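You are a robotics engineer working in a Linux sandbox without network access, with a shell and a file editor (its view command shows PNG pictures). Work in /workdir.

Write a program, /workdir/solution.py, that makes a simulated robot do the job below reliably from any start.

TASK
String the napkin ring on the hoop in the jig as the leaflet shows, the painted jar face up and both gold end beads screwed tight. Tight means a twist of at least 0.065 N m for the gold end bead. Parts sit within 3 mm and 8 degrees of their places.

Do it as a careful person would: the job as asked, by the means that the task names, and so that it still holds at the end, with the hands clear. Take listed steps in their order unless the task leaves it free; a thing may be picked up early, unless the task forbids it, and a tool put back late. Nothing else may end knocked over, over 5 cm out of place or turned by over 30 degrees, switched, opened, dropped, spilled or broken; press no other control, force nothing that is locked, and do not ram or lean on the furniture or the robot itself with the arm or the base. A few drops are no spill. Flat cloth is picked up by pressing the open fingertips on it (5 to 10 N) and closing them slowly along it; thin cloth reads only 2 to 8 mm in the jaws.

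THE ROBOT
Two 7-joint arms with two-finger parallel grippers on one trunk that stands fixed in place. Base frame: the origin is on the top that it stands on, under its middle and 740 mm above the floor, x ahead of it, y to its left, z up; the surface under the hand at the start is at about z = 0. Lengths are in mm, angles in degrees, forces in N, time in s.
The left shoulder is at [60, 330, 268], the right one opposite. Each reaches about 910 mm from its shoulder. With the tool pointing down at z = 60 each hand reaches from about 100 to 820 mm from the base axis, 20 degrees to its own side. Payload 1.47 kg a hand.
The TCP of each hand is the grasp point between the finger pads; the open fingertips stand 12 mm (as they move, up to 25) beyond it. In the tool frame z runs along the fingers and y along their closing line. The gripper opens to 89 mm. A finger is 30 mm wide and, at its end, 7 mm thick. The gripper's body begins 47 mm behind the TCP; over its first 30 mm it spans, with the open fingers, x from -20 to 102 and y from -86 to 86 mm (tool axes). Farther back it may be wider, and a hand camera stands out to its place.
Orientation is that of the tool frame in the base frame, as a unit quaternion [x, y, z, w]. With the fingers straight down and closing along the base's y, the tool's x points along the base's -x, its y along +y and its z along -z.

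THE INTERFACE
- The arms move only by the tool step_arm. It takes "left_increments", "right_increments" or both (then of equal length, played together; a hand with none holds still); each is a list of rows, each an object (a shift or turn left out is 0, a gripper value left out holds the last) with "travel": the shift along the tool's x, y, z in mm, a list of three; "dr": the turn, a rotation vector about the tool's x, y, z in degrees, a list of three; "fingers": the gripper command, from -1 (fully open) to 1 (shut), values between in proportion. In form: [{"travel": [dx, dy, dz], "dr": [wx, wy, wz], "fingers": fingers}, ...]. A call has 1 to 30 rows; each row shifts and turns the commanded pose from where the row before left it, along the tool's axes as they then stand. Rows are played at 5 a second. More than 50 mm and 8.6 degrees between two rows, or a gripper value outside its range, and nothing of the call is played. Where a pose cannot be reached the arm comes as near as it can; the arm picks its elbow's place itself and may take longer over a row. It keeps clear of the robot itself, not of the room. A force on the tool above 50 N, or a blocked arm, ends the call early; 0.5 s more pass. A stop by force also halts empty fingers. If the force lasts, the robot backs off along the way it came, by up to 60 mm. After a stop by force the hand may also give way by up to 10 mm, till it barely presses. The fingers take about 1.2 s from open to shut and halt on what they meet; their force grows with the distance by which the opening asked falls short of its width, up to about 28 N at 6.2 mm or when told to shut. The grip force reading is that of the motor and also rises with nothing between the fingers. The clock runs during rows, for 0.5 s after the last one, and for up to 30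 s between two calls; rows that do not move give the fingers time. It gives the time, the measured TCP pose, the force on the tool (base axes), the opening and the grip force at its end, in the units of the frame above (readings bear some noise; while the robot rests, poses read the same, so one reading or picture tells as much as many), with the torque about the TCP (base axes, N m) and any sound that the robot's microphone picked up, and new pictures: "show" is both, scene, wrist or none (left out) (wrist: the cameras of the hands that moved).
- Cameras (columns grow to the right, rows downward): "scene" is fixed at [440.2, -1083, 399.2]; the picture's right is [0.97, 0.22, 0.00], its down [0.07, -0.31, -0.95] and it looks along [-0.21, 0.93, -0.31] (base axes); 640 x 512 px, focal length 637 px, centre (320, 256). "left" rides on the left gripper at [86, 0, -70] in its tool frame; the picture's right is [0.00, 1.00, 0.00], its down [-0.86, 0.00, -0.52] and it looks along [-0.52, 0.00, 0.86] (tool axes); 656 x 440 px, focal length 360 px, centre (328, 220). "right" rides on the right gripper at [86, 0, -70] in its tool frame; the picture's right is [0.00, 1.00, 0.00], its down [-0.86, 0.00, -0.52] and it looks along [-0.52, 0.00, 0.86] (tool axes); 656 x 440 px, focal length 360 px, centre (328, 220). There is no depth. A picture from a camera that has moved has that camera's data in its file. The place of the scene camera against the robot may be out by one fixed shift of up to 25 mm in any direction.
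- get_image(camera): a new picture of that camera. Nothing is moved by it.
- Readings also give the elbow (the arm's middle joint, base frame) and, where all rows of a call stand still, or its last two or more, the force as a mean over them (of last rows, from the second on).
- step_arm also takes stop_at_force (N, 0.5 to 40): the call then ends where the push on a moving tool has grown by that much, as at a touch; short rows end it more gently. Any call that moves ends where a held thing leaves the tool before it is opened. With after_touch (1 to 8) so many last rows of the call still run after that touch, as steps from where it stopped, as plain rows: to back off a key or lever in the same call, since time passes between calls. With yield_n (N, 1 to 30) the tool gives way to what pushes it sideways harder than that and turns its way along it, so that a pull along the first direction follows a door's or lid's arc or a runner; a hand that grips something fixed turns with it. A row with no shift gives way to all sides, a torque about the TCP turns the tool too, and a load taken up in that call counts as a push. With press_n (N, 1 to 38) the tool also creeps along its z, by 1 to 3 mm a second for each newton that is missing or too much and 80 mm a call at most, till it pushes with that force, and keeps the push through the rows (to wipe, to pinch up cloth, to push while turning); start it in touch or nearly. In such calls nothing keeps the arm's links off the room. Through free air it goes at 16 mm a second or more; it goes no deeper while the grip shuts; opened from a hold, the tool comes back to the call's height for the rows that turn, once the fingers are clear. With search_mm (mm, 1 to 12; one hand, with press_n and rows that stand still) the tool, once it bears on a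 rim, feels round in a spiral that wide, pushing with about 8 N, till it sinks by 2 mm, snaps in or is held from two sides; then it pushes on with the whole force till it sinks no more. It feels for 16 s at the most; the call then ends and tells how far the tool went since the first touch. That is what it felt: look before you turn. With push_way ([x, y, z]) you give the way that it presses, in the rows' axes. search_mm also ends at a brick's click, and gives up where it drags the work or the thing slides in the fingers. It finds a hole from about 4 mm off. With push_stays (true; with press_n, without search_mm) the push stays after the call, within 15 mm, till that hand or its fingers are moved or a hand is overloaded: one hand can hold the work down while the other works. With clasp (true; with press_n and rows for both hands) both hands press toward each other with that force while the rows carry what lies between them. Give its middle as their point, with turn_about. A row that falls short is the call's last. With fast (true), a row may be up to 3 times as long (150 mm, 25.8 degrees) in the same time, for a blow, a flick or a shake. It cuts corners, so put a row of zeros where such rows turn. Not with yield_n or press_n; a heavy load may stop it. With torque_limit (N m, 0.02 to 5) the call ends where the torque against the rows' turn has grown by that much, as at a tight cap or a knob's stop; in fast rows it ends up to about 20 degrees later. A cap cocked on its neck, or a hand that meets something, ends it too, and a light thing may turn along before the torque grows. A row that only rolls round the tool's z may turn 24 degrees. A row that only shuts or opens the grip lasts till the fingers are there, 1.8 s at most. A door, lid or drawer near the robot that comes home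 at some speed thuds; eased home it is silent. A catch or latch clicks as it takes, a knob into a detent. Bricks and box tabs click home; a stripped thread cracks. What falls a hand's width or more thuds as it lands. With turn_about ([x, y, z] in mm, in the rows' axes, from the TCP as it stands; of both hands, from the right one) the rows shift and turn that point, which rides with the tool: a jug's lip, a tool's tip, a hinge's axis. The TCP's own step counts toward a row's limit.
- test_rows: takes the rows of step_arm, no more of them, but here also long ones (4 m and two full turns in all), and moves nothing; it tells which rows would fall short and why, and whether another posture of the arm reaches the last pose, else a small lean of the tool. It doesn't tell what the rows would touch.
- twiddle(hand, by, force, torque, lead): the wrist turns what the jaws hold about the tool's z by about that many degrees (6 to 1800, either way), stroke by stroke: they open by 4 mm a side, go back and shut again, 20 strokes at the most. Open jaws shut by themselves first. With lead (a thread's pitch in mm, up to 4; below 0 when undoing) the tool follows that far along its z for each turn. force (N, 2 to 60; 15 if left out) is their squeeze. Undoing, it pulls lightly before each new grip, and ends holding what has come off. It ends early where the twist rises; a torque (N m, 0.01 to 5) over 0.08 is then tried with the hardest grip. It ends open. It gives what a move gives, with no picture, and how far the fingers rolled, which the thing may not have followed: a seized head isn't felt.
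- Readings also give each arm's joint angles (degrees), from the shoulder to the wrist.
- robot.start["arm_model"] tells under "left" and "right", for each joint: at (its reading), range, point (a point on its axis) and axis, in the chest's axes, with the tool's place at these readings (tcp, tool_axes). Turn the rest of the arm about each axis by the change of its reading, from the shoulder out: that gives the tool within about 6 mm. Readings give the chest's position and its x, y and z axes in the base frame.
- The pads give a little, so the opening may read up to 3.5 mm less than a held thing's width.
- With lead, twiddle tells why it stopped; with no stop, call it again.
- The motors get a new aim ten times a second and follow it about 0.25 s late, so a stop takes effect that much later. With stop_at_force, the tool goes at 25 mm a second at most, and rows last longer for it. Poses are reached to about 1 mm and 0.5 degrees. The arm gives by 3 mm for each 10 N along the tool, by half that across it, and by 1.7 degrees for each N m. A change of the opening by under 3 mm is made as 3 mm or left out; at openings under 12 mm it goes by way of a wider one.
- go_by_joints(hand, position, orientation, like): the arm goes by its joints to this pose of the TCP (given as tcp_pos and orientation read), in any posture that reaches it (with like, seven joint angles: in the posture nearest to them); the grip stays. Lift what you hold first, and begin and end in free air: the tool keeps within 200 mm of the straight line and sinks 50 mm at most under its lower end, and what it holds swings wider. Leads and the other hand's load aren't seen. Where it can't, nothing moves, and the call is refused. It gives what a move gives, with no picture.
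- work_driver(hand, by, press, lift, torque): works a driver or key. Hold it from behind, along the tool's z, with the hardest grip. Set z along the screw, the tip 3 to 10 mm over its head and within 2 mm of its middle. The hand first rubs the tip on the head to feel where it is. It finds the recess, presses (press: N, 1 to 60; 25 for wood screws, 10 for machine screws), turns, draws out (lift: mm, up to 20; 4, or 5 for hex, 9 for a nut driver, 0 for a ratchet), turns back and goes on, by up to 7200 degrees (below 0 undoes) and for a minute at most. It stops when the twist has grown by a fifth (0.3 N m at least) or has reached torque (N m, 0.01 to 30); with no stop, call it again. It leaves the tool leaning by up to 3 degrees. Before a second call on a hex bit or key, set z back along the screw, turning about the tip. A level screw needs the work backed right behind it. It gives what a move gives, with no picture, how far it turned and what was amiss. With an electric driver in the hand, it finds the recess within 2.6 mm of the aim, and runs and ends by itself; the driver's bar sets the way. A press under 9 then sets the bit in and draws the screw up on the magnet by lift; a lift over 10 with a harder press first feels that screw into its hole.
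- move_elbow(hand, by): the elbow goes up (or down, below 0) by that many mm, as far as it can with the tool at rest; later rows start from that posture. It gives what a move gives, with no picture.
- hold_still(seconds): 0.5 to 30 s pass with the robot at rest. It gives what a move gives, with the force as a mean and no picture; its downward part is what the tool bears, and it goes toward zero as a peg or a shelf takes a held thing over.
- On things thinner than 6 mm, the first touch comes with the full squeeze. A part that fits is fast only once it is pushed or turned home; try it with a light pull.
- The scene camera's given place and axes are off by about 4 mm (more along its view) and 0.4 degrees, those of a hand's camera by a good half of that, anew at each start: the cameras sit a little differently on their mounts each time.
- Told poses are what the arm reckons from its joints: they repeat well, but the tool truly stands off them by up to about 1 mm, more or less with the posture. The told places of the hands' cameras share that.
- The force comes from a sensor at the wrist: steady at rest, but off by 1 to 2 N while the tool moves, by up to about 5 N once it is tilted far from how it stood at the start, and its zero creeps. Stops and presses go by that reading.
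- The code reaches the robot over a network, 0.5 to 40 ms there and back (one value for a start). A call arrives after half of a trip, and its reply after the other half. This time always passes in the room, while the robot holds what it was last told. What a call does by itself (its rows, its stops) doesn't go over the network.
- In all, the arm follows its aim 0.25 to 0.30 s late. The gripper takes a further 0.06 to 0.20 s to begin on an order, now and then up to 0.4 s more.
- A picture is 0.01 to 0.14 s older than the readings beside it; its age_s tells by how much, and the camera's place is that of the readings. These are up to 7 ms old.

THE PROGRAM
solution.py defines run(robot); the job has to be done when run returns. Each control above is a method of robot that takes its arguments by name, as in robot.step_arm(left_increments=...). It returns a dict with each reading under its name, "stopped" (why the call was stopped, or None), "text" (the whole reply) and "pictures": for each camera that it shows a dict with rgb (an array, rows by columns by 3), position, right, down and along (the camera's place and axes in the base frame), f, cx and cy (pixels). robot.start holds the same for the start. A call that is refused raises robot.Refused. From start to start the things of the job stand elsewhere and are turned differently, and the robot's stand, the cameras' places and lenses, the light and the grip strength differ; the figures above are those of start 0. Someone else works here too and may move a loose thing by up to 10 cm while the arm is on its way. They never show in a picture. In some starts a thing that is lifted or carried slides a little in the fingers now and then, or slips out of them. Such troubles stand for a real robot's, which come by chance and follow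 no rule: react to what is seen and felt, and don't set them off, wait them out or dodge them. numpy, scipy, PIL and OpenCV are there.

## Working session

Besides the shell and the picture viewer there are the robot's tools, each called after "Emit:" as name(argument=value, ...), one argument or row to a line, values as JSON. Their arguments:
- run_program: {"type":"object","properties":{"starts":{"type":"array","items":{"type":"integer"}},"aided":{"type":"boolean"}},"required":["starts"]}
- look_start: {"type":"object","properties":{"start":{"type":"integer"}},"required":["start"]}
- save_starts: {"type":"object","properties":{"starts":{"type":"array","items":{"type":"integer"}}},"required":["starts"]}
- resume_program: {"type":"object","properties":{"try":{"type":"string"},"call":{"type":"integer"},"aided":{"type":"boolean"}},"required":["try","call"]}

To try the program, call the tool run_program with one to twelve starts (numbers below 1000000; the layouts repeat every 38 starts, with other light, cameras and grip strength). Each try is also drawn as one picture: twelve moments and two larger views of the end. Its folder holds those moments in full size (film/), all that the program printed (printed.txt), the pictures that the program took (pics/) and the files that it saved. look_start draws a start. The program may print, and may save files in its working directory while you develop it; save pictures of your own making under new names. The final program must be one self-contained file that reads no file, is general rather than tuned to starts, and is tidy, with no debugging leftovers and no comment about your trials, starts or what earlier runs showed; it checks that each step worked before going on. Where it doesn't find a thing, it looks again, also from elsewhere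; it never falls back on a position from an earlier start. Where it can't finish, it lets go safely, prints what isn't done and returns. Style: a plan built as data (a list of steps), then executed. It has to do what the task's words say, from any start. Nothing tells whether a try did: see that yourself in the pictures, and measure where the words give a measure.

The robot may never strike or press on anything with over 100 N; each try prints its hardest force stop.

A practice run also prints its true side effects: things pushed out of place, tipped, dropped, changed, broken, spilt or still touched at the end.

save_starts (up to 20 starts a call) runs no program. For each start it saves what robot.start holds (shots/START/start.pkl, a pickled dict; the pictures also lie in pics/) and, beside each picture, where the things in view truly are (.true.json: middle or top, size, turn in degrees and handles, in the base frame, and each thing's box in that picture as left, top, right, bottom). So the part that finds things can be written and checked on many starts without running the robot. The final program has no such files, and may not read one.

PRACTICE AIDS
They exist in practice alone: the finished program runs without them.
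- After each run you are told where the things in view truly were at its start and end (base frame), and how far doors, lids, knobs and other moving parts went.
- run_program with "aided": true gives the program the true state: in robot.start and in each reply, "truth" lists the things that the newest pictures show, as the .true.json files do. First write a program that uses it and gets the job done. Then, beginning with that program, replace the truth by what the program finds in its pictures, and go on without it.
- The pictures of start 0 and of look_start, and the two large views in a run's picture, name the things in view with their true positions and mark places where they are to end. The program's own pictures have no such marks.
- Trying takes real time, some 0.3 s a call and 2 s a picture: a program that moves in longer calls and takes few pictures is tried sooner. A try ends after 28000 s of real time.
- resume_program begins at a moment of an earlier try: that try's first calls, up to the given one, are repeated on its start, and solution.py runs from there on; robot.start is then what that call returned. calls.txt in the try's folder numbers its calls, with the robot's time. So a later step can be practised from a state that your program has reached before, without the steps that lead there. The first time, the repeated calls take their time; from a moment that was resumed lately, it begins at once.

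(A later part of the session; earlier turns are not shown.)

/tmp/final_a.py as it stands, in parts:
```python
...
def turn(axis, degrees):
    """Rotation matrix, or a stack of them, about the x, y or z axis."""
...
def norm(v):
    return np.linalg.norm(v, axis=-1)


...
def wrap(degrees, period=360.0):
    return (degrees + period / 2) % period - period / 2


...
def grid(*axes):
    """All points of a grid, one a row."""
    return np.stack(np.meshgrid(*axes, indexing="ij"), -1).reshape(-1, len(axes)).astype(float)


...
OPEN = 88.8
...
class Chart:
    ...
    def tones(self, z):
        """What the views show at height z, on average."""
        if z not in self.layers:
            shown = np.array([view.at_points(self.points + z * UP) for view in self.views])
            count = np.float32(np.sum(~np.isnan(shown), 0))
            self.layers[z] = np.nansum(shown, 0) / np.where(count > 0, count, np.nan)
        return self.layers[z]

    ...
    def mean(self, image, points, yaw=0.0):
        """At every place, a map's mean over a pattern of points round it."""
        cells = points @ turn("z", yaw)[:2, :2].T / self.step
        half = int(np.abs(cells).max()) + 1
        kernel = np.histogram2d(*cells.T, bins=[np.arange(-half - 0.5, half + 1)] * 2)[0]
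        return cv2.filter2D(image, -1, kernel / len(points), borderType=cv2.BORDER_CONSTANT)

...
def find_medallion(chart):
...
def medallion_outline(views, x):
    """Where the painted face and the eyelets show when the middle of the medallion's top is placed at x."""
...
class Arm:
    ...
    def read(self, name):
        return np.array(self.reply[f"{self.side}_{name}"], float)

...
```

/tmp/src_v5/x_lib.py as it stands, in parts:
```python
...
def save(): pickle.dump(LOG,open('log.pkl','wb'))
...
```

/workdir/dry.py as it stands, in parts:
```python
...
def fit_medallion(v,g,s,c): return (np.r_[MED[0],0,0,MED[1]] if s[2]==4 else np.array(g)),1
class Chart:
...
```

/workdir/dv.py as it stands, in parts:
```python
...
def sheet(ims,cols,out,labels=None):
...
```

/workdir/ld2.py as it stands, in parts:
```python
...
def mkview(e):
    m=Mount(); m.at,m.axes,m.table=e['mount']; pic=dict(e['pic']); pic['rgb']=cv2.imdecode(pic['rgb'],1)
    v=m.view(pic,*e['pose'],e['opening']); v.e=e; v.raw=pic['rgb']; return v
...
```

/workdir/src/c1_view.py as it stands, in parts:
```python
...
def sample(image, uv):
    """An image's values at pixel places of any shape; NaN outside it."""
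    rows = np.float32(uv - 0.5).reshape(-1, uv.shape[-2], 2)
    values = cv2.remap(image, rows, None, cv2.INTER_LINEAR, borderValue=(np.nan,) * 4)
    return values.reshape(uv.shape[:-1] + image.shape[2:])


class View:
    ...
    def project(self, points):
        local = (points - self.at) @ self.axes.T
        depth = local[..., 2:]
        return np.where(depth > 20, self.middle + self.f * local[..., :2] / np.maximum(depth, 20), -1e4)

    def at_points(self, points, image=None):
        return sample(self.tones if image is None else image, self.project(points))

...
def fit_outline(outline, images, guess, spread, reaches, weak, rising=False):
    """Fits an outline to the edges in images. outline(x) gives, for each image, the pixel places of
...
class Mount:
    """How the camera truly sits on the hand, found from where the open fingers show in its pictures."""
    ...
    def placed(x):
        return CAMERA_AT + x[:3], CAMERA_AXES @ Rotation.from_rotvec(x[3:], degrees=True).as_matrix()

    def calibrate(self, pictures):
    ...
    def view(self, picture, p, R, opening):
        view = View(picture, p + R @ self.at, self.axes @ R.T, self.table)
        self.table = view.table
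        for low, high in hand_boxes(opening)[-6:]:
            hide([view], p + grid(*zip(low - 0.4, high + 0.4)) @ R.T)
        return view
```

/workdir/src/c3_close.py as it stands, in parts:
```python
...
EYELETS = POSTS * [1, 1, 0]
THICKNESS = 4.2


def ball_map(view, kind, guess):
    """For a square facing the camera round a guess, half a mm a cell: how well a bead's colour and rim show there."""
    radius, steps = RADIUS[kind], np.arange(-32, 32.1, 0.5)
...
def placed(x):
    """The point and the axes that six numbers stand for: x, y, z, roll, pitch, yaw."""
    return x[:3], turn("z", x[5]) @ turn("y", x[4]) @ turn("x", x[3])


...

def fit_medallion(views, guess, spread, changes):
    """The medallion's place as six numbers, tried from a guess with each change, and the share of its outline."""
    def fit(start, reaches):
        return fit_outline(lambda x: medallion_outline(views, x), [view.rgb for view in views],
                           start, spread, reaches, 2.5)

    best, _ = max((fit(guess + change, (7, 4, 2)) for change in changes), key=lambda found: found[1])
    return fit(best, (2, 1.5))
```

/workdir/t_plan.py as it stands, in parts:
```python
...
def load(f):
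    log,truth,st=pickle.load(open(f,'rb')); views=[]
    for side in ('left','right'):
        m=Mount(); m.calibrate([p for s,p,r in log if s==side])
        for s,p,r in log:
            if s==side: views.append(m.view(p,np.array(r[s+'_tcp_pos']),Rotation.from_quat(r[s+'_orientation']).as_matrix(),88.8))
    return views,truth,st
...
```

View /workdir/v/e.png

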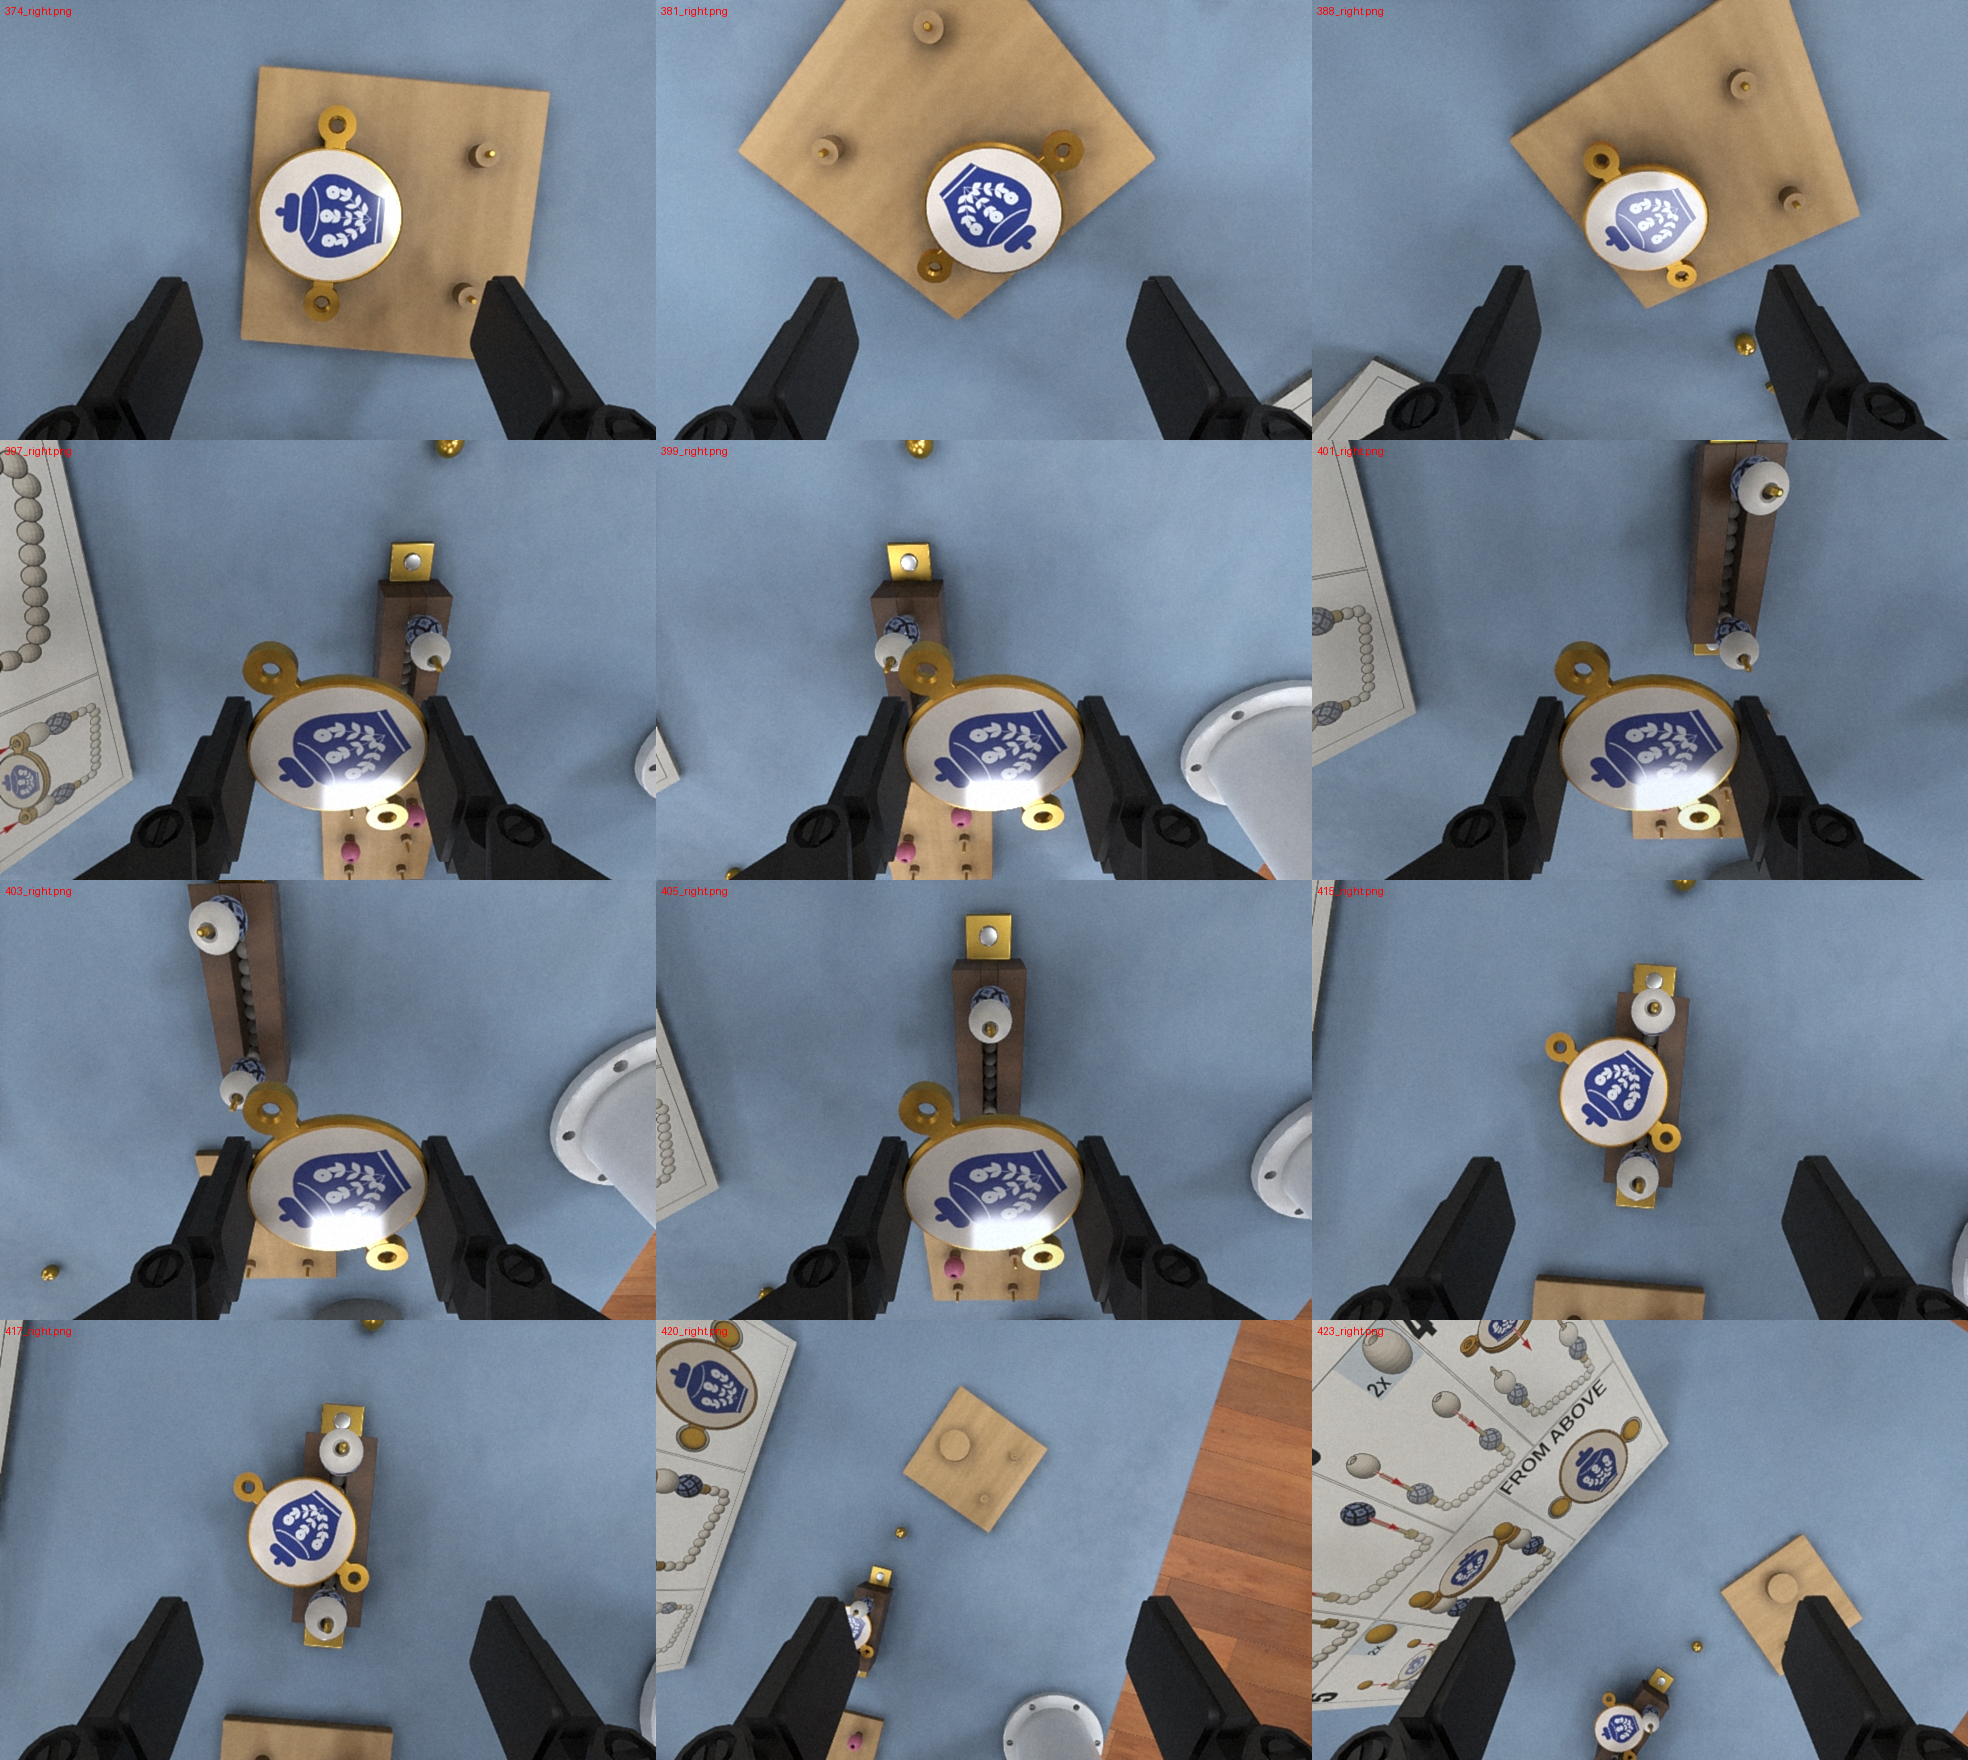

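Emit:
save_starts(
  starts=[380,382,385,387,388,390,393,394,401,402,404,408],
)

```text
shots/380: start.pkl, pics/000_scene.true.json, pics/000_right.true.json, pics/000_left.true.json
shots/382: start.pkl, pics/000_scene.true.json, pics/000_right.true.json, pics/000_left.true.json
shots/385: start.pkl, pics/000_scene.true.json, pics/000_right.true.json, pics/000_left.true.json
shots/387: start.pkl, pics/000_scene.true.json, pics/000_right.true.json, pics/000_left.true.json
shots/388: start.pkl, pics/000_scene.true.json, pics/000_right.true.json, pics/000_left.true.json
shots/390: start.pkl, pics/000_scene.true.json, pics/000_right.true.json, pics/000_left.true.json
shots/393: start.pkl, pics/000_scene.true.json, pics/000_right.true.json, pics/000_left.true.json
shots/394: start.pkl, pics/000_scene.true.json, pics/000_right.true.json, pics/000_left.true.json
shots/401: start.pkl, pics/000_scene.true.json, pics/000_right.true.json, pics/000_left.true.json
shots/402: start.pkl, pics/000_scene.true.json, pics/000_right.true.json, pics/000_left.true.json
shots/404: start.pkl, pics/000_scene.true.json, pics/000_right.true.json, pics/000_left.true.json
shots/408: start.pkl, pics/000_scene.true.json, pics/000_right.true.json, pics/000_left.true.json
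```

```bash
cd /workdir && cat ld2.py t_med.py mk.sh; ls runs/*/log.pkl | awk -F/ '{print $2}' | tr '\n' ' '; nproc; free -g | head -2; cat runs/039_start401/printed.txt
```

```text
import pickle,glob,os,sys,warnings
exec(''.join(open('/workdir/src/'+f).read() for f in ('a_head.py','b_geom.py','c1_view.py','c2_find.py','c3_close.py','d_arm.py','e_bench.py','f_hands.py','g_job.py')))
import dv
np.set_printoptions(suppress=True,linewidth=200,precision=2)
def entries(run): return pickle.load(open(f'/workdir/runs/{run}/log.pkl','rb'))
def mkview(e):
    m=Mount(); m.at,m.axes,m.table=e['mount']; pic=dict(e['pic']); pic['rgb']=cv2.imdecode(pic['rgb'],1)
    v=m.view(pic,*e['pose'],e['opening']); v.e=e; v.raw=pic['rgb']; return v
def groups(run,pred=lambda tag:tag!='survey'):
    G={}
    for e in entries(run):
        if pred(e['tag']): G.setdefault(e['tag'],[]).append(e)
    return G
def face(v,c,half=13,n=130):
    a=(np.arange(n)-(n-1)/2)/n*2*half
    P=c+grid(a,a)[:,::-1].reshape(n,n,2)@v.facing(c)
    return np.uint8(np.clip(np.nan_to_num(cv2.remap(np.float32(v.raw),np.float32(v.project(P)-0.5),None,cv2.INTER_CUBIC)),0,255))
def true_hole(t): return -UP if not t['tilt'] else None
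class Fake:
    def __init__(s,st): s.start=st
def offline(run,first=0):
    E=entries(run); j=Job(Fake(pickle.load(open('/workdir/shots/0/start.pkl','rb'))))
    for arm in j.arms:
        arm.ready=arm.parked=True; arm.reply=dict(arm.reply); put(arm,REST)
    n=first
    while n<len(E) and E[n]['tag'].startswith('survey'): n+=1
    j.overview=lambda:[mkview(e) for e in E[first:n]]; j.survey()
    return j,E
def put(arm,q,w=88.8):
    p,R=arm.kinematics.forward(q); arm.aim=(p,R)
    arm.reply.update({f'{arm.side}_joint angles':q,f'{arm.side}_gripper_width':w,f'{arm.side}_tcp_pos':p,f'{arm.side}_orientation':Rotation.from_matrix(R).as_quat()})
def ax(R): return None if R is None else f"y{heading(np.cross(R[:,1],UP)):.0f}/l{np.degrees(np.arctan2(R[2,0],-R[2,2])):.0f}"
exec(open("ld2.py").read())
L=pickle.load(open('runs/012_start2/log.pkl','rb'))+pickle.load(open('runs/013_start2/log.pkl','rb'))
import json
st=pickle.load(open('shots/2/start.pkl','rb'))
m=Mount(); print(m.calibrate([st['pictures']['right']]),m.at)
def mk(i):
    tag,side,pic,r,truth=L[i]
    v=m.view(pic,np.array(r[side+'_tcp_pos']),Rotation.from_quat(r[side+'_orientation']).as_matrix(),r[side+'_gripper_width']); v.raw=pic['rgb']; return v
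FACE=np.array([25.5,27.5,0]);FZ=0;EYE=7;THICK=4.5
views=[mk(i) for i in (11,13,14,24,26)]
def outline(x):
    global FACE,FZ,EYE,THICK
    FACE=np.array([x[6],x[7],0]);FZ=x[8];EYE=x[9];THICK=x[10]
    return medallion_outline(views,x)
x,sh=fit_outline(outline,[v.rgb for v in views],[465,-80,75.4,0,0,0,25.5,27.5,0,7,4.5],[2,2,2,2,2,2,1,1,1,1,1],(4,3,2,1.5,1.5),2.5); print(x,sh)
def draw(v,uv,c,h=120,s=3):
    c=v.project(c).astype(int); im=np.pad(v.raw,((200,200),(200,200),(0,0)))[c[1]-h+200:c[1]+h+200,c[0]-h+200:c[0]+h+200]
    im=cv2.resize(im,None,fx=s,fy=s,interpolation=cv2.INTER_CUBIC)
    for p in (uv-c+h)*s: cv2.circle(im,(int(p[0]),int(p[1])),1,(255,0,0),-1)
    return im
ims=[draw(v,o[0],x[:3]) for v,o in zip(views,outline(x))]
for i in (8,9,10):
    v=mk(i); r=L[i][3]; p=np.array(r['right_tcp_pos']); R=Rotation.from_quat(r['right_orientation']).as_matrix()
    g=np.r_[p+13.8*R[:,2],0,0,heading(R[:,0])]
    y,sh=fit_outline(lambda y:medallion_outline([v],y),[v.rgb],g,[2,1,2,3,3,3],(6,4,2,1.5),2.5); print(y-g,sh)
    if i==9: ims.append(draw(v,medallion_outline([v],y)[0][0],y[:3]))
dv.sheet(ims,3,'v/a.png')
for idx,low in (((0,2),66),((3,4,6),66),((7,9),72),((11,13,24),76.5)):
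    for t in ([430,-80,81.],[500,-80,81.]): print(idx,spot_post([mk(i) for i in idx],np.array(t),low))
#!/bin/bash
cd /workdir/src; cat a_head.py b_geom.py c1_view.py c2_find.py c3_close.py d_arm.py e_bench.py f_hands.py g_job.py "$@" > ../solution.py
004_start0 005_start0 006_start18 008_start18 009_start18 010_start114 010_start115 010_start116 010_start117 010_start118 010_start120 010_start123 010_start125 010_start128 010_start129 010_start130 010_start132 011_start2 012_start2 013_start2 015_start2 016_start2 017_start2 018_start11 018_start14 018_start15 018_start18 019_start2 020_start0 020_start14 020_start2 022_start41 022_start42 022_start49 022_start53 022_start56 022_start58 022_start65 022_start68 025_start58 026_start49 026_start58 027_start49 027_start58 029_start41 029_start42 029_start49 029_start50 029_start56 029_start63 029_start68 029_start71 035_start23 035_start29 035_start34 035_start35 035_start36 035_start37 035_start42 035_start68 038_start1 038_start16 038_start17 038_start19 038_start26 038_start31 038_start35 038_start42 038_start6 038_start9 2
               total        used        free      shared  buff/cache   available
Mem:               3           0           3           0           0           3
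lay the medallion over both posts: the medallion part is no longer where it was
lay the medallion over both posts: the medallion part is no longer where it was
lay the medallion over both posts: the medallion part is no longer where it was
lay the medallion over both posts: no hand can get at the medallion part
The napkin ring is strung and both end beads are tight.
```

```bash
cd /workdir
cat > ld3.py <<'E'
exec(open('/workdir/ld2.py').read())
import json
from PIL import Image
def final_run(run):
    S=int(run.split('start')[1]); st=pickle.load(open(f'/workdir/shots/{S}/start.pkl','rb')); off={}
    for side in('left','right'):
        pic=st['pictures'][side]; p=np.array(st[side+'_tcp_pos']); R=Rotation.from_quat(st[side+'_orientation']).as_matrix()
        off[side]=((np.array(pic['position'])-p)@R, np.array([pic['right'],pic['down'],pic['along']])@R)
    E=[]
    for f in sorted(glob.glob(f'/workdir/runs/{run}/pics/*.json'),key=lambda f:int(os.path.basename(f).split('_')[0])):
        n,side=os.path.basename(f)[:-5].split('_')
        if int(n)==0 or side=='scene': continue
        j=json.load(open(f)); A=np.array([j['right'],j['down'],j['along']]); R=A.T@off[side][1]; U,_,V=np.linalg.svd(R); R=U@V
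        p=np.array(j['position'])-R@off[side][0]
        j['rgb']=cv2.imencode('.png',np.array(Image.open(f[:-4]+'png').convert('RGB')))[1]
        E.append(dict(n=int(n),side=side,pic=j,pose=(p,R),opening=OPEN,tag=''))
    for side in('left','right'):
        m=Mount(); es=[e for e in E if e['side']==side]; P=[dict(e['pic'],rgb=cv2.imdecode(e['pic']['rgb'],1)) for e in es[:6]]
        assert m.calibrate(P)
        for p,e in zip(P,es): m.view(p,*e['pose'],OPEN)
        for e in es: e['mount']=(m.at,m.axes,m.table)
    truth={}
    for f in glob.glob(f'/workdir/shots/{S}/pics/*.true.json'):
        T=json.load(open(f)); T=T if isinstance(T,list) else T.get('things',T)
        for t in T:
            if 'medallion' in t['name'] and 'board' not in t['name']: truth=t
    return E,truth
E
cat > t_a.py <<'E'
exec(open('ld3.py').read())
out={}
for d in sorted(glob.glob('runs/039_*')):
    run=d.split('/')[1]; E,t=final_run(run); c=np.array(t['centre']); out[run]=(E,t)
    s=[]
    for i,e in enumerate(E):
        p,R=e['pose']; at=p+R@e['mount'][0]; al=(e['mount'][1]@R.T)[2]; dd=c-at
        if norm(dd)<270 and norm(dd-al*(dd@al))<16: s.append(f"{i}:{e['n']}")
    print(run,t['centre'],t['yaw'],t.get('tilt'),len(E),s)
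pickle.dump(out,open('/tmp/r039.pkl','wb'))
E
python3 t_a.py
```

```text
039_start380 [436.0, -409.0, 22.0] -65.0 0 195 ['65:374', '66:381', '67:388']
039_start382 [551.0, -150.0, 22.0] 13.0 0 88 ['60:305', '61:311', '62:315']
039_start385 [367.0, -308.0, 22.0] -78.0 0 88 ['60:304', '61:309', '62:316']
039_start387 [288.0, -274.0, 22.0] -86.0 0 97 ['69:424', '70:428', '71:434']
039_start388 [218.0, 51.0, 22.0] -173.0 0 97 ['69:377', '70:383', '71:390']
039_start390 [236.0, -222.0, 22.0] -89.0 0 124 ['75:451', '76:456', '77:473']
039_start393 [339.0, -273.0, 22.0] -92.0 0 122 ['78:399', '79:405', '80:418']
039_start394 [595.0, -59.0, 22.0] 7.0 0 122 ['94:478', '95:483', '96:488']
039_start401 [593.0, -82.0, 22.0] 14.0 0 175 ['72:397', '73:402', '74:415', '87:462', '88:467', '89:479', '102:527', '103:532', '104:545', '117:591', '118:596', '131:645', '132:651', '133:657']
039_start402 [235.0, -272.0, 22.0] -104.0 0 97 ['69:371', '70:377', '71:393']
039_start404 [307.0, -322.0, 22.0] -29.0 0 100 ['72:433', '73:438', '74:443']
039_start408 [616.0, -8.0, 22.0] -27.0 0 124 ['80:413', '81:418', '82:432']
```

```bash
cd /workdir && cat > t_b.py <<'E'
exec(open('ld3.py').read())
D=pickle.load(open('/tmp/r039.pkl','rb'))
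pairs={'380':[65],'382':[60],'385':[60],'387':[69],'388':[69],'390':[75],'393':[78],'394':[94],'401':[72,87,102,117,131],'402':[69],'404':[72],'408':[80]}
ims=[]
for s,I in pairs.items():
    E,t=D['039_start'+s]; c=np.array(t['centre'])
    for i in I:
        views=[mkview(e) for e in E[i:i+2]]
        frame,sc=find_medallion(Chart(views,1.5,c[:2]+[[-66],[66]]))
        changes = grid([0], [0], [-2, 2], [0], [0], np.arange(0, 180, 15))
        x, share = fit_medallion(views, np.r_[frame.at, 0, 0, frame.yaw], (3, 3, 4, 5, 5, 8), changes)
        y,sh=fit_medallion(views,np.r_[x[:3],0,0,t['yaw']],(3,3,4,5,5,8),[0])
        print(s,i,'chart',frame.at,round(wrap(frame.yaw-t['yaw'],180),1),round(sc,2),'fit',x[:3]-c,x[3:5],round(wrap(x[5]-t['yaw'],180),1),round(share,2),'| from truth',round(wrap(y[5]-t['yaw'],180),1),round(sh,2))
        if i==I[0]:
          for v in views:
            a=np.arange(-48,48,0.4); P=grid(a,a,[0]).reshape(len(a),len(a),3)[::-1].transpose(1,0,2)[::-1,::-1]
            at,ax_=placed(np.r_[y[:5],t['yaw']])
            ims.append(np.uint8(np.nan_to_num(sample(np.float32(v.raw),v.project(at+P@ax_.T)))))
dv.sheet(ims,6,'v/a.png')
E
python3 t_b.py
```

```text
380 65 chart [ 434.5 -409.    24. ] -1.0 1.53 fit [-1.13 -0.2   4.46] [-1.25  2.56] -29.8 0.52 | from truth -0.3 0.55
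382 60 chart [ 551. -150.   24.] -1.0 1.54 fit [-0.47 -1.09  3.92] [ 7.56 -5.88] 0.5 0.64 | from truth 0.5 0.63
385 60 chart [ 365.5 -311.    13. ] -2.0 1.5 fit [-0.36 -0.76  0.36] [12.08 -1.3 ] -1.9 0.54 | from truth -1.0 0.45
387 69 chart [ 288. -277.   13.] 0.0 1.37 fit [ 0.31 -0.55  2.37] [ 1.94 -0.11] 0.3 0.83 | from truth 0.3 0.83
388 69 chart [219.5  51.   13. ] -1.0 1.42 fit [-0.18 -0.55  2.73] [-0.27  0.87] 0.6 0.8 | from truth 0.6 0.8
390 75 chart [ 234.5 -222.    24. ] -1.0 1.58 fit [-1.61  0.18  4.22] [-4.06 -6.5 ] -1.2 0.54 | from truth -0.9 0.54
393 78 chart [ 339. -273.   24.] 2.0 1.57 fit [ 0.69  0.05 -0.19] [0.38 3.02] -9.5 0.63 | from truth -0.3 0.62
394 94 chart [595.  -57.5  13. ] -5.0 1.48 fit [-0.18  0.89  0.74] [-12.01   2.67] -1.2 0.55 | from truth -0.2 0.59
401 72 chart [596.  -80.5  13. ] -2.0 1.54 fit [0.4  0.53 2.63] [-0.74 -0.19] 0.5 0.87 | from truth 0.5 0.88
401 87 chart [596.  -80.5  13. ] -2.0 1.5 fit [0.53 0.39 2.82] [-0.85 -0.08] 0.4 0.82 | from truth 0.4 0.82
401 102 chart [596.  -80.5  13. ] -2.0 1.44 fit [ 4.94  1.91 -9.93] [5.76 2.84] -77.1 0.59 | from truth -1.2 0.55
401 117 chart [596.  -80.5  13. ] -2.0 1.45 fit [ 1.33  1.03 -1.67] [5.82 1.73] 29.2 0.57 | from truth 0.5 0.8
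401 131 chart [590. -82.  24.] -2.0 1.49 fit [-3.38  0.92  2.62] [-5.16 -0.6 ] -0.5 0.52 | from truth -0.5 0.51
402 69 chart [ 236.5 -273.5   13. ] -6.0 1.45 fit [-0.74 -0.7   1.97] [ 9.94 -3.78] -1.5 0.58 | from truth -0.2 0.55
404 72 chart [ 308.5 -323.5   13. ] -1.0 1.55 fit [-0.35 -0.33  1.95] [0.74 0.34] 0.0 0.83 | from truth 0.0 0.83
408 80 chart [617.5  -9.5  13. ] -3.0 1.62 fit [-0.19  0.04  2.22] [ 0.71 -0.12] -0.3 0.9 | from truth -0.3 0.9
```

View /workdir/v/a.png

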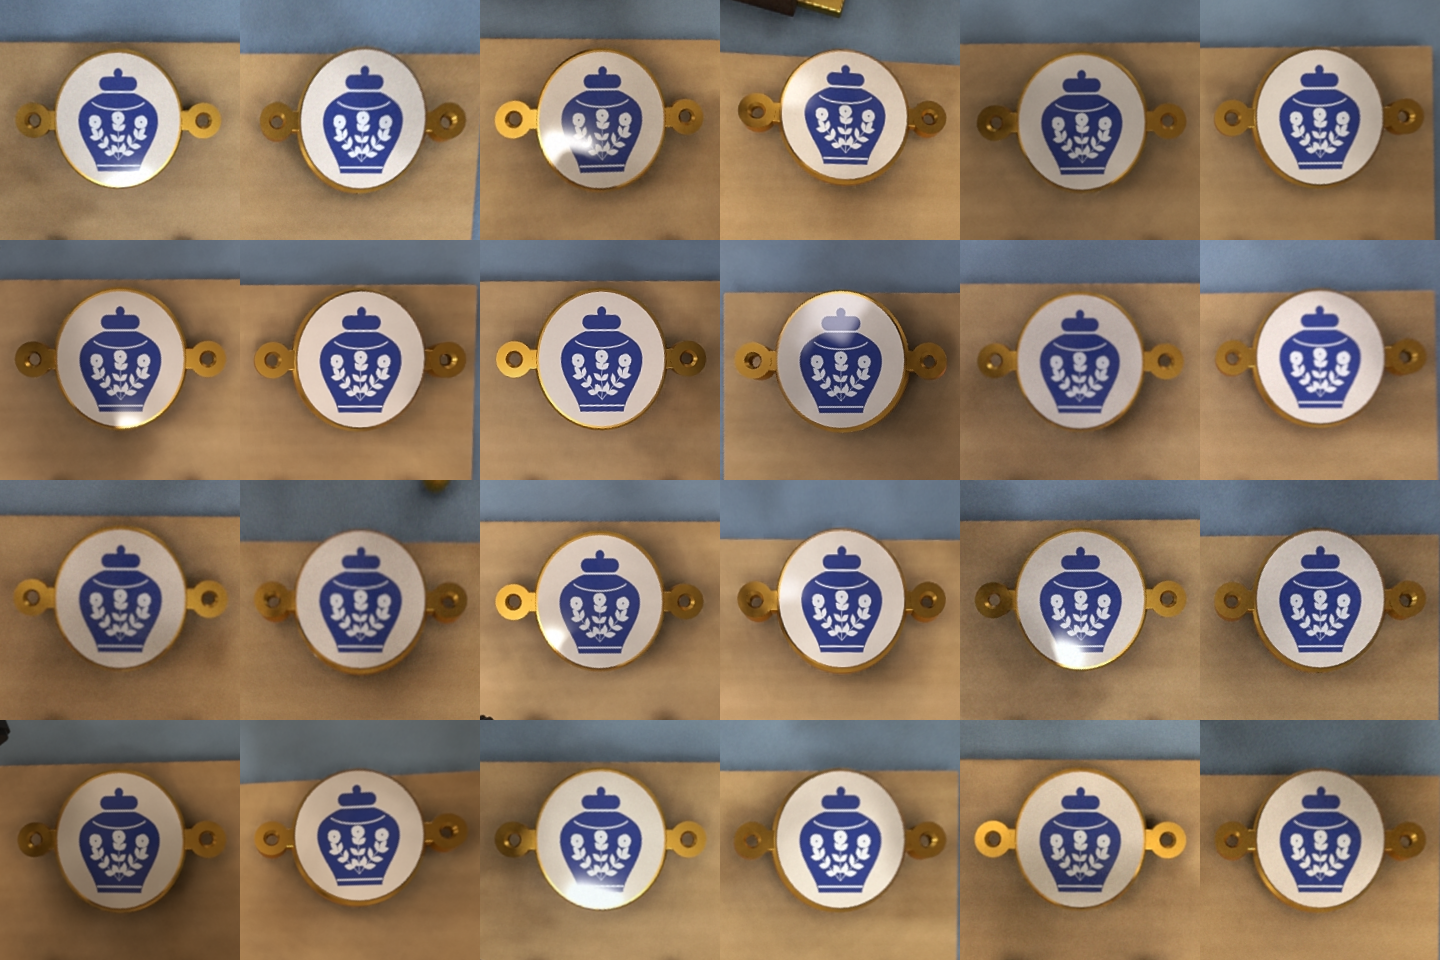

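```bash
cd /workdir && cat > t_c.py <<'E'
exec(open('ld3.py').read())
D=pickle.load(open('/tmp/r039.pkl','rb'))
pairs={'380':[65],'382':[60],'385':[60],'387':[69],'388':[69],'390':[75],'393':[78],'394':[94],'401':[72,87,102,117,131],'402':[69],'404':[72],'408':[80]}
ims=[]
for s,I in pairs.items():
    E,t=D['039_start'+s]; c=np.array(t['centre'])
    for i in I:
        views=[mkview(e) for e in E[i:i+2]]
        y,sh=fit_outline(lambda x: medallion_outline(views, x), [v.rgb for v in views], np.r_[c[:2],24.3,0,0,t['yaw']],(2,2,1,1,1,2),(3,2,1.5,1.5),2.5)
        print(s,i,y-np.r_[c,0,0,t['yaw']],round(sh,2))
        if sh>0.75:
          for v in views:
            a=np.arange(-45,45,0.1)+0.05; P=np.stack([*np.meshgrid(a,-a),0*np.add.outer(a,a)],-1)
            at,ax_=placed(y)
            ims.append(np.nan_to_num(sample(np.float32(v.raw),v.project(at+P@ax_.T))))
m=np.uint8(np.median(ims,0)); np.save('/tmp/med.npy',m)
m=m.copy()
for k in range(0,900,50):
    m[k,::3]=(255,0,0); m[::3,k]=(255,0,0)
Image.fromarray(m).save('v/a.png')
E
python3 t_c.py
```

```text
380 65 [ 0.74 -0.83  1.63 -0.65  0.05 -0.15] 0.7
382 60 [-0.21 -0.5   2.87 -0.01 -0.21  0.38] 0.46
385 60 [ 0.76 -0.73  1.36 -0.31 -0.22  0.49] 0.6
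387 69 [ 0.24 -0.58  2.23 -0.4   0.09  0.27] 0.84
388 69 [-0.2  -0.57  2.71  0.09 -0.72  0.62] 0.79
390 75 [-0.82  0.46  3.83  0.74  0.56  1.12] 0.52
393 78 [ 0.45  0.28  0.43  0.15  0.36 -0.15] 0.62
394 94 [-0.69  0.31  2.69  0.77 -1.19  0.97] 0.54
401 72 [ 0.41  0.5   2.54 -0.18 -0.17  0.51] 0.86
401 87 [ 0.55  0.39  2.65 -0.17 -0.08  0.44] 0.82
401 102 [0.77 0.21 3.52 0.06 0.24 0.32] 0.71
401 117 [ 0.69  0.37  3.13 -0.57  0.2   0.49] 0.78
401 131 [-1.4   0.52  0.41 -0.22 -0.12  0.66] 0.57
402 69 [-0.87 -0.5   3.38 -0.02  0.65 -1.22] 0.48
404 72 [-0.34 -0.35  1.94 -0.43 -0.24  0.02] 0.83
408 80 [-0.23  0.    2.15 -0.18  0.03 -0.26] 0.87
```

View /workdir/v/a.png

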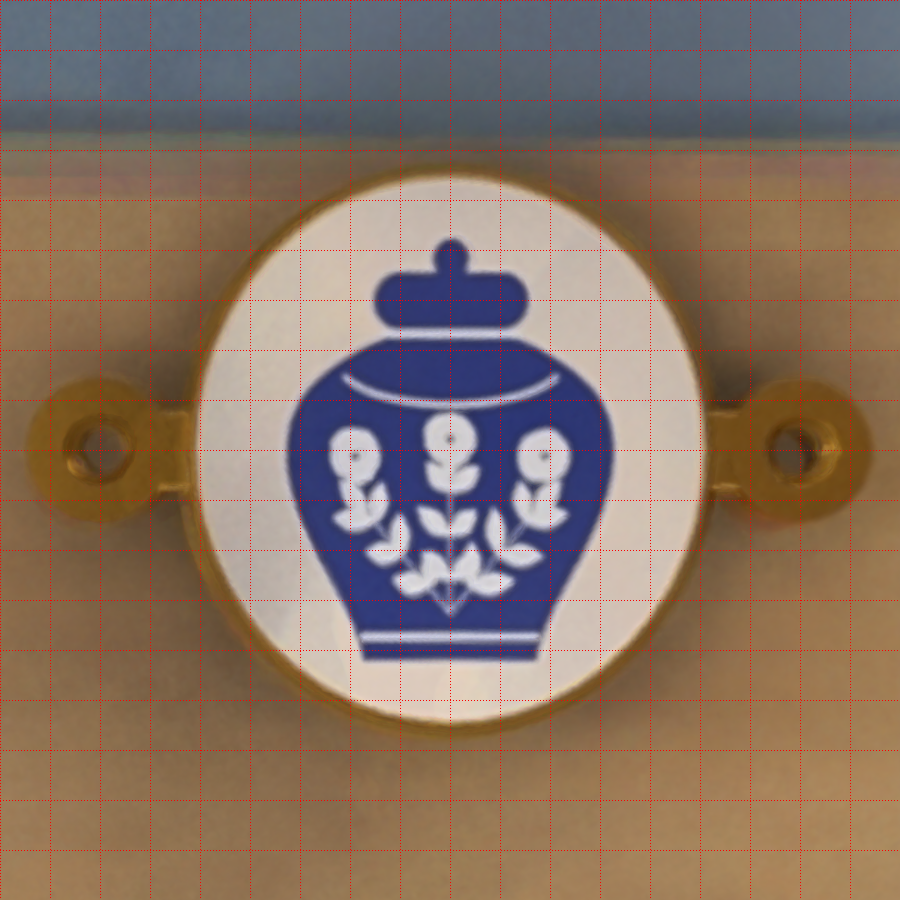

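```bash
cd /workdir && cp -r src /tmp/src_v6 && python3 - <<'E'
import re
p='src/c3_close.py'; s=open(p).read()
s=s.replace('''THICKNESS = 4.2
''','''THICKNESS = 4.2
# Half the width of the painted jar at heights of the medallion's face, from its foot to its lid.
JAR = {-21: 8.7, -17.5: 9.4, -8.8: 13.8, -4: 15.6, 0.5: 16.3, 4.4: 15.4, 8.2: 12, 11.3: 6.5, 15: 7.7, 17.7: 6}
CLEAR_JAR = 0.6
''')
s=s.replace('''    """The point and the axes that six numbers stand for: x, y, z, roll, pitch, yaw."""
    return x[:3], turn("z", x[5]) @ turn("y", x[4]) @ turn("x", x[3])
''','''    """The point and the axes that six numbers stand for (one set or many): x, y, z, roll, pitch, yaw."""
    return x[..., :3], turn("z", x[..., 5]) @ turn("y", x[..., 4]) @ turn("x", x[..., 3])


def painting():
    """Points of the medallion's face, and their weights with the jar either way round: its ink, less the white."""
    points = grid(np.arange(-22, 23, 2.0), np.arange(-24, 25, 2.0), [0])
    points = points[norm(points / [23, 25, 1]) < 1]
    jar = np.abs(points[:, 0]) < np.interp(points[:, 1], list(JAR), list(JAR.values()), 0, 0)
    ink = jar & (norm((points - [0, -5, 0]) / [12.5, 10.5, 1]) > 1)  # its middle is strewn with white flowers
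    weights = ink / ink.sum() - ~jar / np.sum(~jar)
    return points, np.column_stack([weights, weights[::-1]])


def spot_medallion(views, guess, reach):
    """Where, within reach of a guess, the views best show the painted jar, and how clearly (1 is clear enough).
    A swarm of places is drawn ever closer round the best of them."""
    (points, weights), chance = painting(), np.random.default_rng(0)
    inks = [(1 + np.tanh(5 * (view.tones[..., 2] - view.tones[..., 1] - 0.15))) / 2 for view in views]
    places = guess + reach * chance.uniform(-1, 1, (4000, 6))
    for scatter in (2, 1.4, 1, 0.6, 0.3, 0.15):
        at, axes = placed(places)
        face = at[:, None] + points @ np.swapaxes(axes, 1, 2)
        shown = np.mean([np.nan_to_num(view.at_points(face, ink), nan=0.3) for view, ink in zip(views, inks)], 0)
        scores = (shown @ weights).max(1)
        best = places[np.argsort(-scores)[:25]]
        places = np.repeat(best, 32, 0) + scatter * chance.normal(0, (1, 1, 1.5, 3, 3, 4), (800, 6))
        places = np.clip(places, guess - reach, guess + reach)
    return best.mean(0), scores.max() / CLEAR_JAR
''')
s=s[:s.index('def fit_medallion')]+'''def fit_medallion(views, guess, spread):
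    """The medallion's place as six numbers, from its outline in the views, and the share of that which shows."""
    return fit_outline(lambda x: medallion_outline(views, x), [view.rgb for view in views],
                       guess, spread, (3, 2, 1.5, 1.5), 2.5)
'''
open(p,'w').write(s)
E
cat > t_b.py <<'E'
exec(open('ld3.py').read())
import time
D=pickle.load(open('/tmp/r039.pkl','rb'))
pairs={'380':[65],'382':[60],'385':[60],'387':[69],'388':[69],'390':[75],'393':[78],'394':[94],'401':[72,87,102,117,131],'402':[69],'404':[72],'408':[80]}
for s,I in pairs.items():
    E,t=D['039_start'+s]; c=np.array(t['centre']); T=np.r_[c[:2],24.3,0,0,t['yaw']]
    def err(x): return np.r_[(x-T)[:5],wrap(x[5]-T[5],180)].round(1)
    for i in I:
        views=[mkview(e) for e in E[i:i+2]]
        frame,sc=find_medallion(Chart(views,1.5,c[:2]+[[-66],[66]]))
        t0=time.time()
        g,sc=spot_medallion(views,np.r_[frame.at[:2],18,0,0,frame.yaw],np.array([8,8,18,10,10,90]))
        t0=time.time()-t0
        x,sh=fit_medallion(views,g,(2,2,2,2,2,1))
        print(s,i,'spot',err(g),round(sc,2),'fit',err(x),round(sh,2),'%.1fs'%t0)
        if i!=117:
            E[i+2]['opening']=74; v=[mkview(E[i+2])]
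            g,sc=spot_medallion(v,np.r_[x[:3],0,0,x[5]],np.array([8,8,0,0,0,20])); y,sh=fit_medallion(v,g,(2,2,.5,2,2,1))
            print('      sight',err(g),round(sc,2),err(y),round(sh,2))
E
python3 t_b.py
```

```text
380 65 spot [-1.   0.7  3.8  3.6 -5.4  0.9] 1.22 fit [-0.7  0.6  3.3  5.2 -1.6 -0.1] 0.55 0.7s
      sight [-0.1 -1.1  3.3  0.   0.  -0. ] 0.34 [-0.8 -0.7  2.9  0.6  1.8 -0.8] 0.79
382 60 spot [ 0.6  0.9  4.3 -2.3  5.   0.6] 1.2 fit [ 0.6  1.3  3.4 -3.7  2.5  1.2] 0.54 0.6s
      sight [ 0.3  2.5  3.4  0.   0.  -0.2] 1.33 [ 0.   1.9  3.1 -0.9 -1.3  0.2] 0.77
385 60 spot [ 0.8 -0.4  0.2 -2.8 -0.4  0.9] 1.26 fit [ 0.8 -0.8 -1.3 -0.1  0.5  0.5] 0.58 0.6s
      sight [-0.9 -0.3 -1.3  0.   0.  -0.2] 1.29 [-1.4 -0.2 -1.4 -0.2 -0.6  0.5] 0.89
387 69 spot [ 0.7 -0.4  0.4 -1.4  0.6  0.7] 1.37 fit [ 0.2 -0.6 -0.1  0.4 -0.1  0.3] 0.84 0.6s
      sight [ 0.9 -0.2 -0.1  0.   0.   0.9] 1.36 [ 0.6 -0.1 -0.2  0.5 -0.1  0.3] 0.94
388 69 spot [-0.6 -1.   0.6  1.2 -4.5  0.2] 1.27 fit [-0.2 -0.6  0.4  0.2  0.5  0.6] 0.79 0.6s
      sight [-0.8 -1.3  0.4  0.   0.  -0.1] 1.47 [-1.1 -0.9  0.2 -0.1 -0.4  0.1] 0.89
390 75 spot [ 0.2  0.7  2.4 -0.9 -2.1  0.3] 1.2 fit [-1.   0.5  2.5 -0.6 -2.   1.3] 0.57 0.6s
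      sight [ 0.3 -0.6  2.5  0.   0.  -0.4] 1.37 [-0.3 -0.2  2.3  1.1  1.2 -0.1] 0.78
393 78 spot [ 1.   0.4 -2.7 -0.9  1.3 -0.5] 1.26 fit [ 0.7  0.4 -2.4 -0.8 -0.1 -0.4] 0.6 0.7s
      sight [-1.2  1.3 -2.4  0.   0.  -0.5] 1.29 [-1.3  1.2 -2.2  0.1 -1.2 -0.5] 0.82
394 94 spot [-0.2  0.9  2.9 -0.7 -1.4  0. ] 1.34 fit [-0.4  1.1  1.6 -1.8 -0.6 -0.2] 0.6 0.6s
      sight [-0.2  2.4  1.6  0.   0.   0.1] 1.39 [-0.5  1.9  1.4  0.  -0.8  0.1] 0.8
401 72 spot [ 0.3  1.   0.6  1.1 -1.6 -0.2] 1.33 fit [ 0.4  0.5  0.2 -0.1 -0.3  0.5] 0.85 0.6s
      sight [-3.3  1.2  0.2  0.   0.   0.2] 1.18 [-3.   0.2  0.1  0.8 -0.6  0.4] 0.82
401 87 spot [ 0.5  1.   0.1  2.1 -2.4  0.3] 1.35 fit [ 0.6  0.4  0.3  0.2 -0.2  0.4] 0.8 0.7s
      sight [-2.8  0.8  0.3  0.   0.   0.4] 1.23 [-3.1  0.2  0.   0.5 -0.8  0.7] 0.79
401 102 spot [ 0.4  0.7  1.8 -0.5 -2.1  0.1] 1.35 fit [ 0.8  0.2  1.4 -0.6  0.2  0.3] 0.71 0.6s
      sight [-2.2  1.8  1.4  0.   0.   1.5] 1.21 [-2.8  1.2  1.3  1.1 -1.4  1. ] 0.67
401 117 spot [ 0.3  0.8  0.7  2.  -2.2 -0. ] 1.34 fit [ 0.7  0.3  0.9 -0.7  0.1  0.4] 0.76 0.6s
401 131 spot [-3.6  1.4  1.3 -4.3  1.   0.7] 1.17 fit [-3.4  0.9  0.5 -4.6 -0.1 -0.3] 0.52 0.6s
      sight [-2.5  1.   0.5  0.   0.   0.2] 1.23 [-2.8  0.3  0.3  0.4 -1.   0.6] 0.68
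402 69 spot [-0.6 -0.2  3.3  0.7 -4.3  0.6] 1.23 fit [-0.6 -0.6  2.4  1.3 -3.2  1.5] 0.53 0.6s
      sight [ 0.5 -2.2  2.4  0.   0.  -0.1] 0.85 [ 0.1 -1.7  2.3  0.3  1.3  0. ] 0.73
404 72 spot [-0.  -0.  -0.5 -2.5  1.   0.1] 1.25 fit [-0.3 -0.4 -0.4  0.2  0.3  0. ] 0.84 0.6s
      sight [-0.5  0.5 -0.4  0.   0.  -0.6] 1.3 [-0.9  0.2 -0.5 -0.4 -0.6  0. ] 0.96
408 80 spot [-0.1  0.4  0.2 -1.1 -0.4 -0.1] 1.33 fit [-0.2 -0.  -0.2  0.1 -0.1 -0.3] 0.87 0.6s
      sight [-0.6  1.1 -0.2  0.   0.   0.5] 0.73 [-0.6  0.9 -0.2 -0.6 -0.2 -0.1] 0.79
```

```bash
cd /workdir && cat > t_c.py <<'E'
exec(open('ld3.py').read())
D=pickle.load(open('/tmp/r039.pkl','rb'))
ims=[]
for s,i in (('380',67),('402',71),('408',82),('380',72),('382',62)):
    E,t=D['039_start'+s]; v=mkview(E[i]); c=np.array(t['centre']) if i!=72 else E[i]['pose'][0]+12*E[i]['pose'][1][:,2]
    uv=v.project(c).astype(int); sl=np.s_[max(uv[1]-110,0):uv[1]+110,uv[0]-110:uv[0]+110]
    b=np.nan_to_num(v.tones[...,2]-v.tones[...,1])[sl]
    ims+=[cv2.resize(v.raw[sl],(330,330)),cv2.resize(np.uint8(np.clip(128+200*b,0,255))[...,None].repeat(3,2),(330,330))]
dv.sheet(ims,4,'v/a.png')
E
python3 t_c.py
```

```text
(no output)
```

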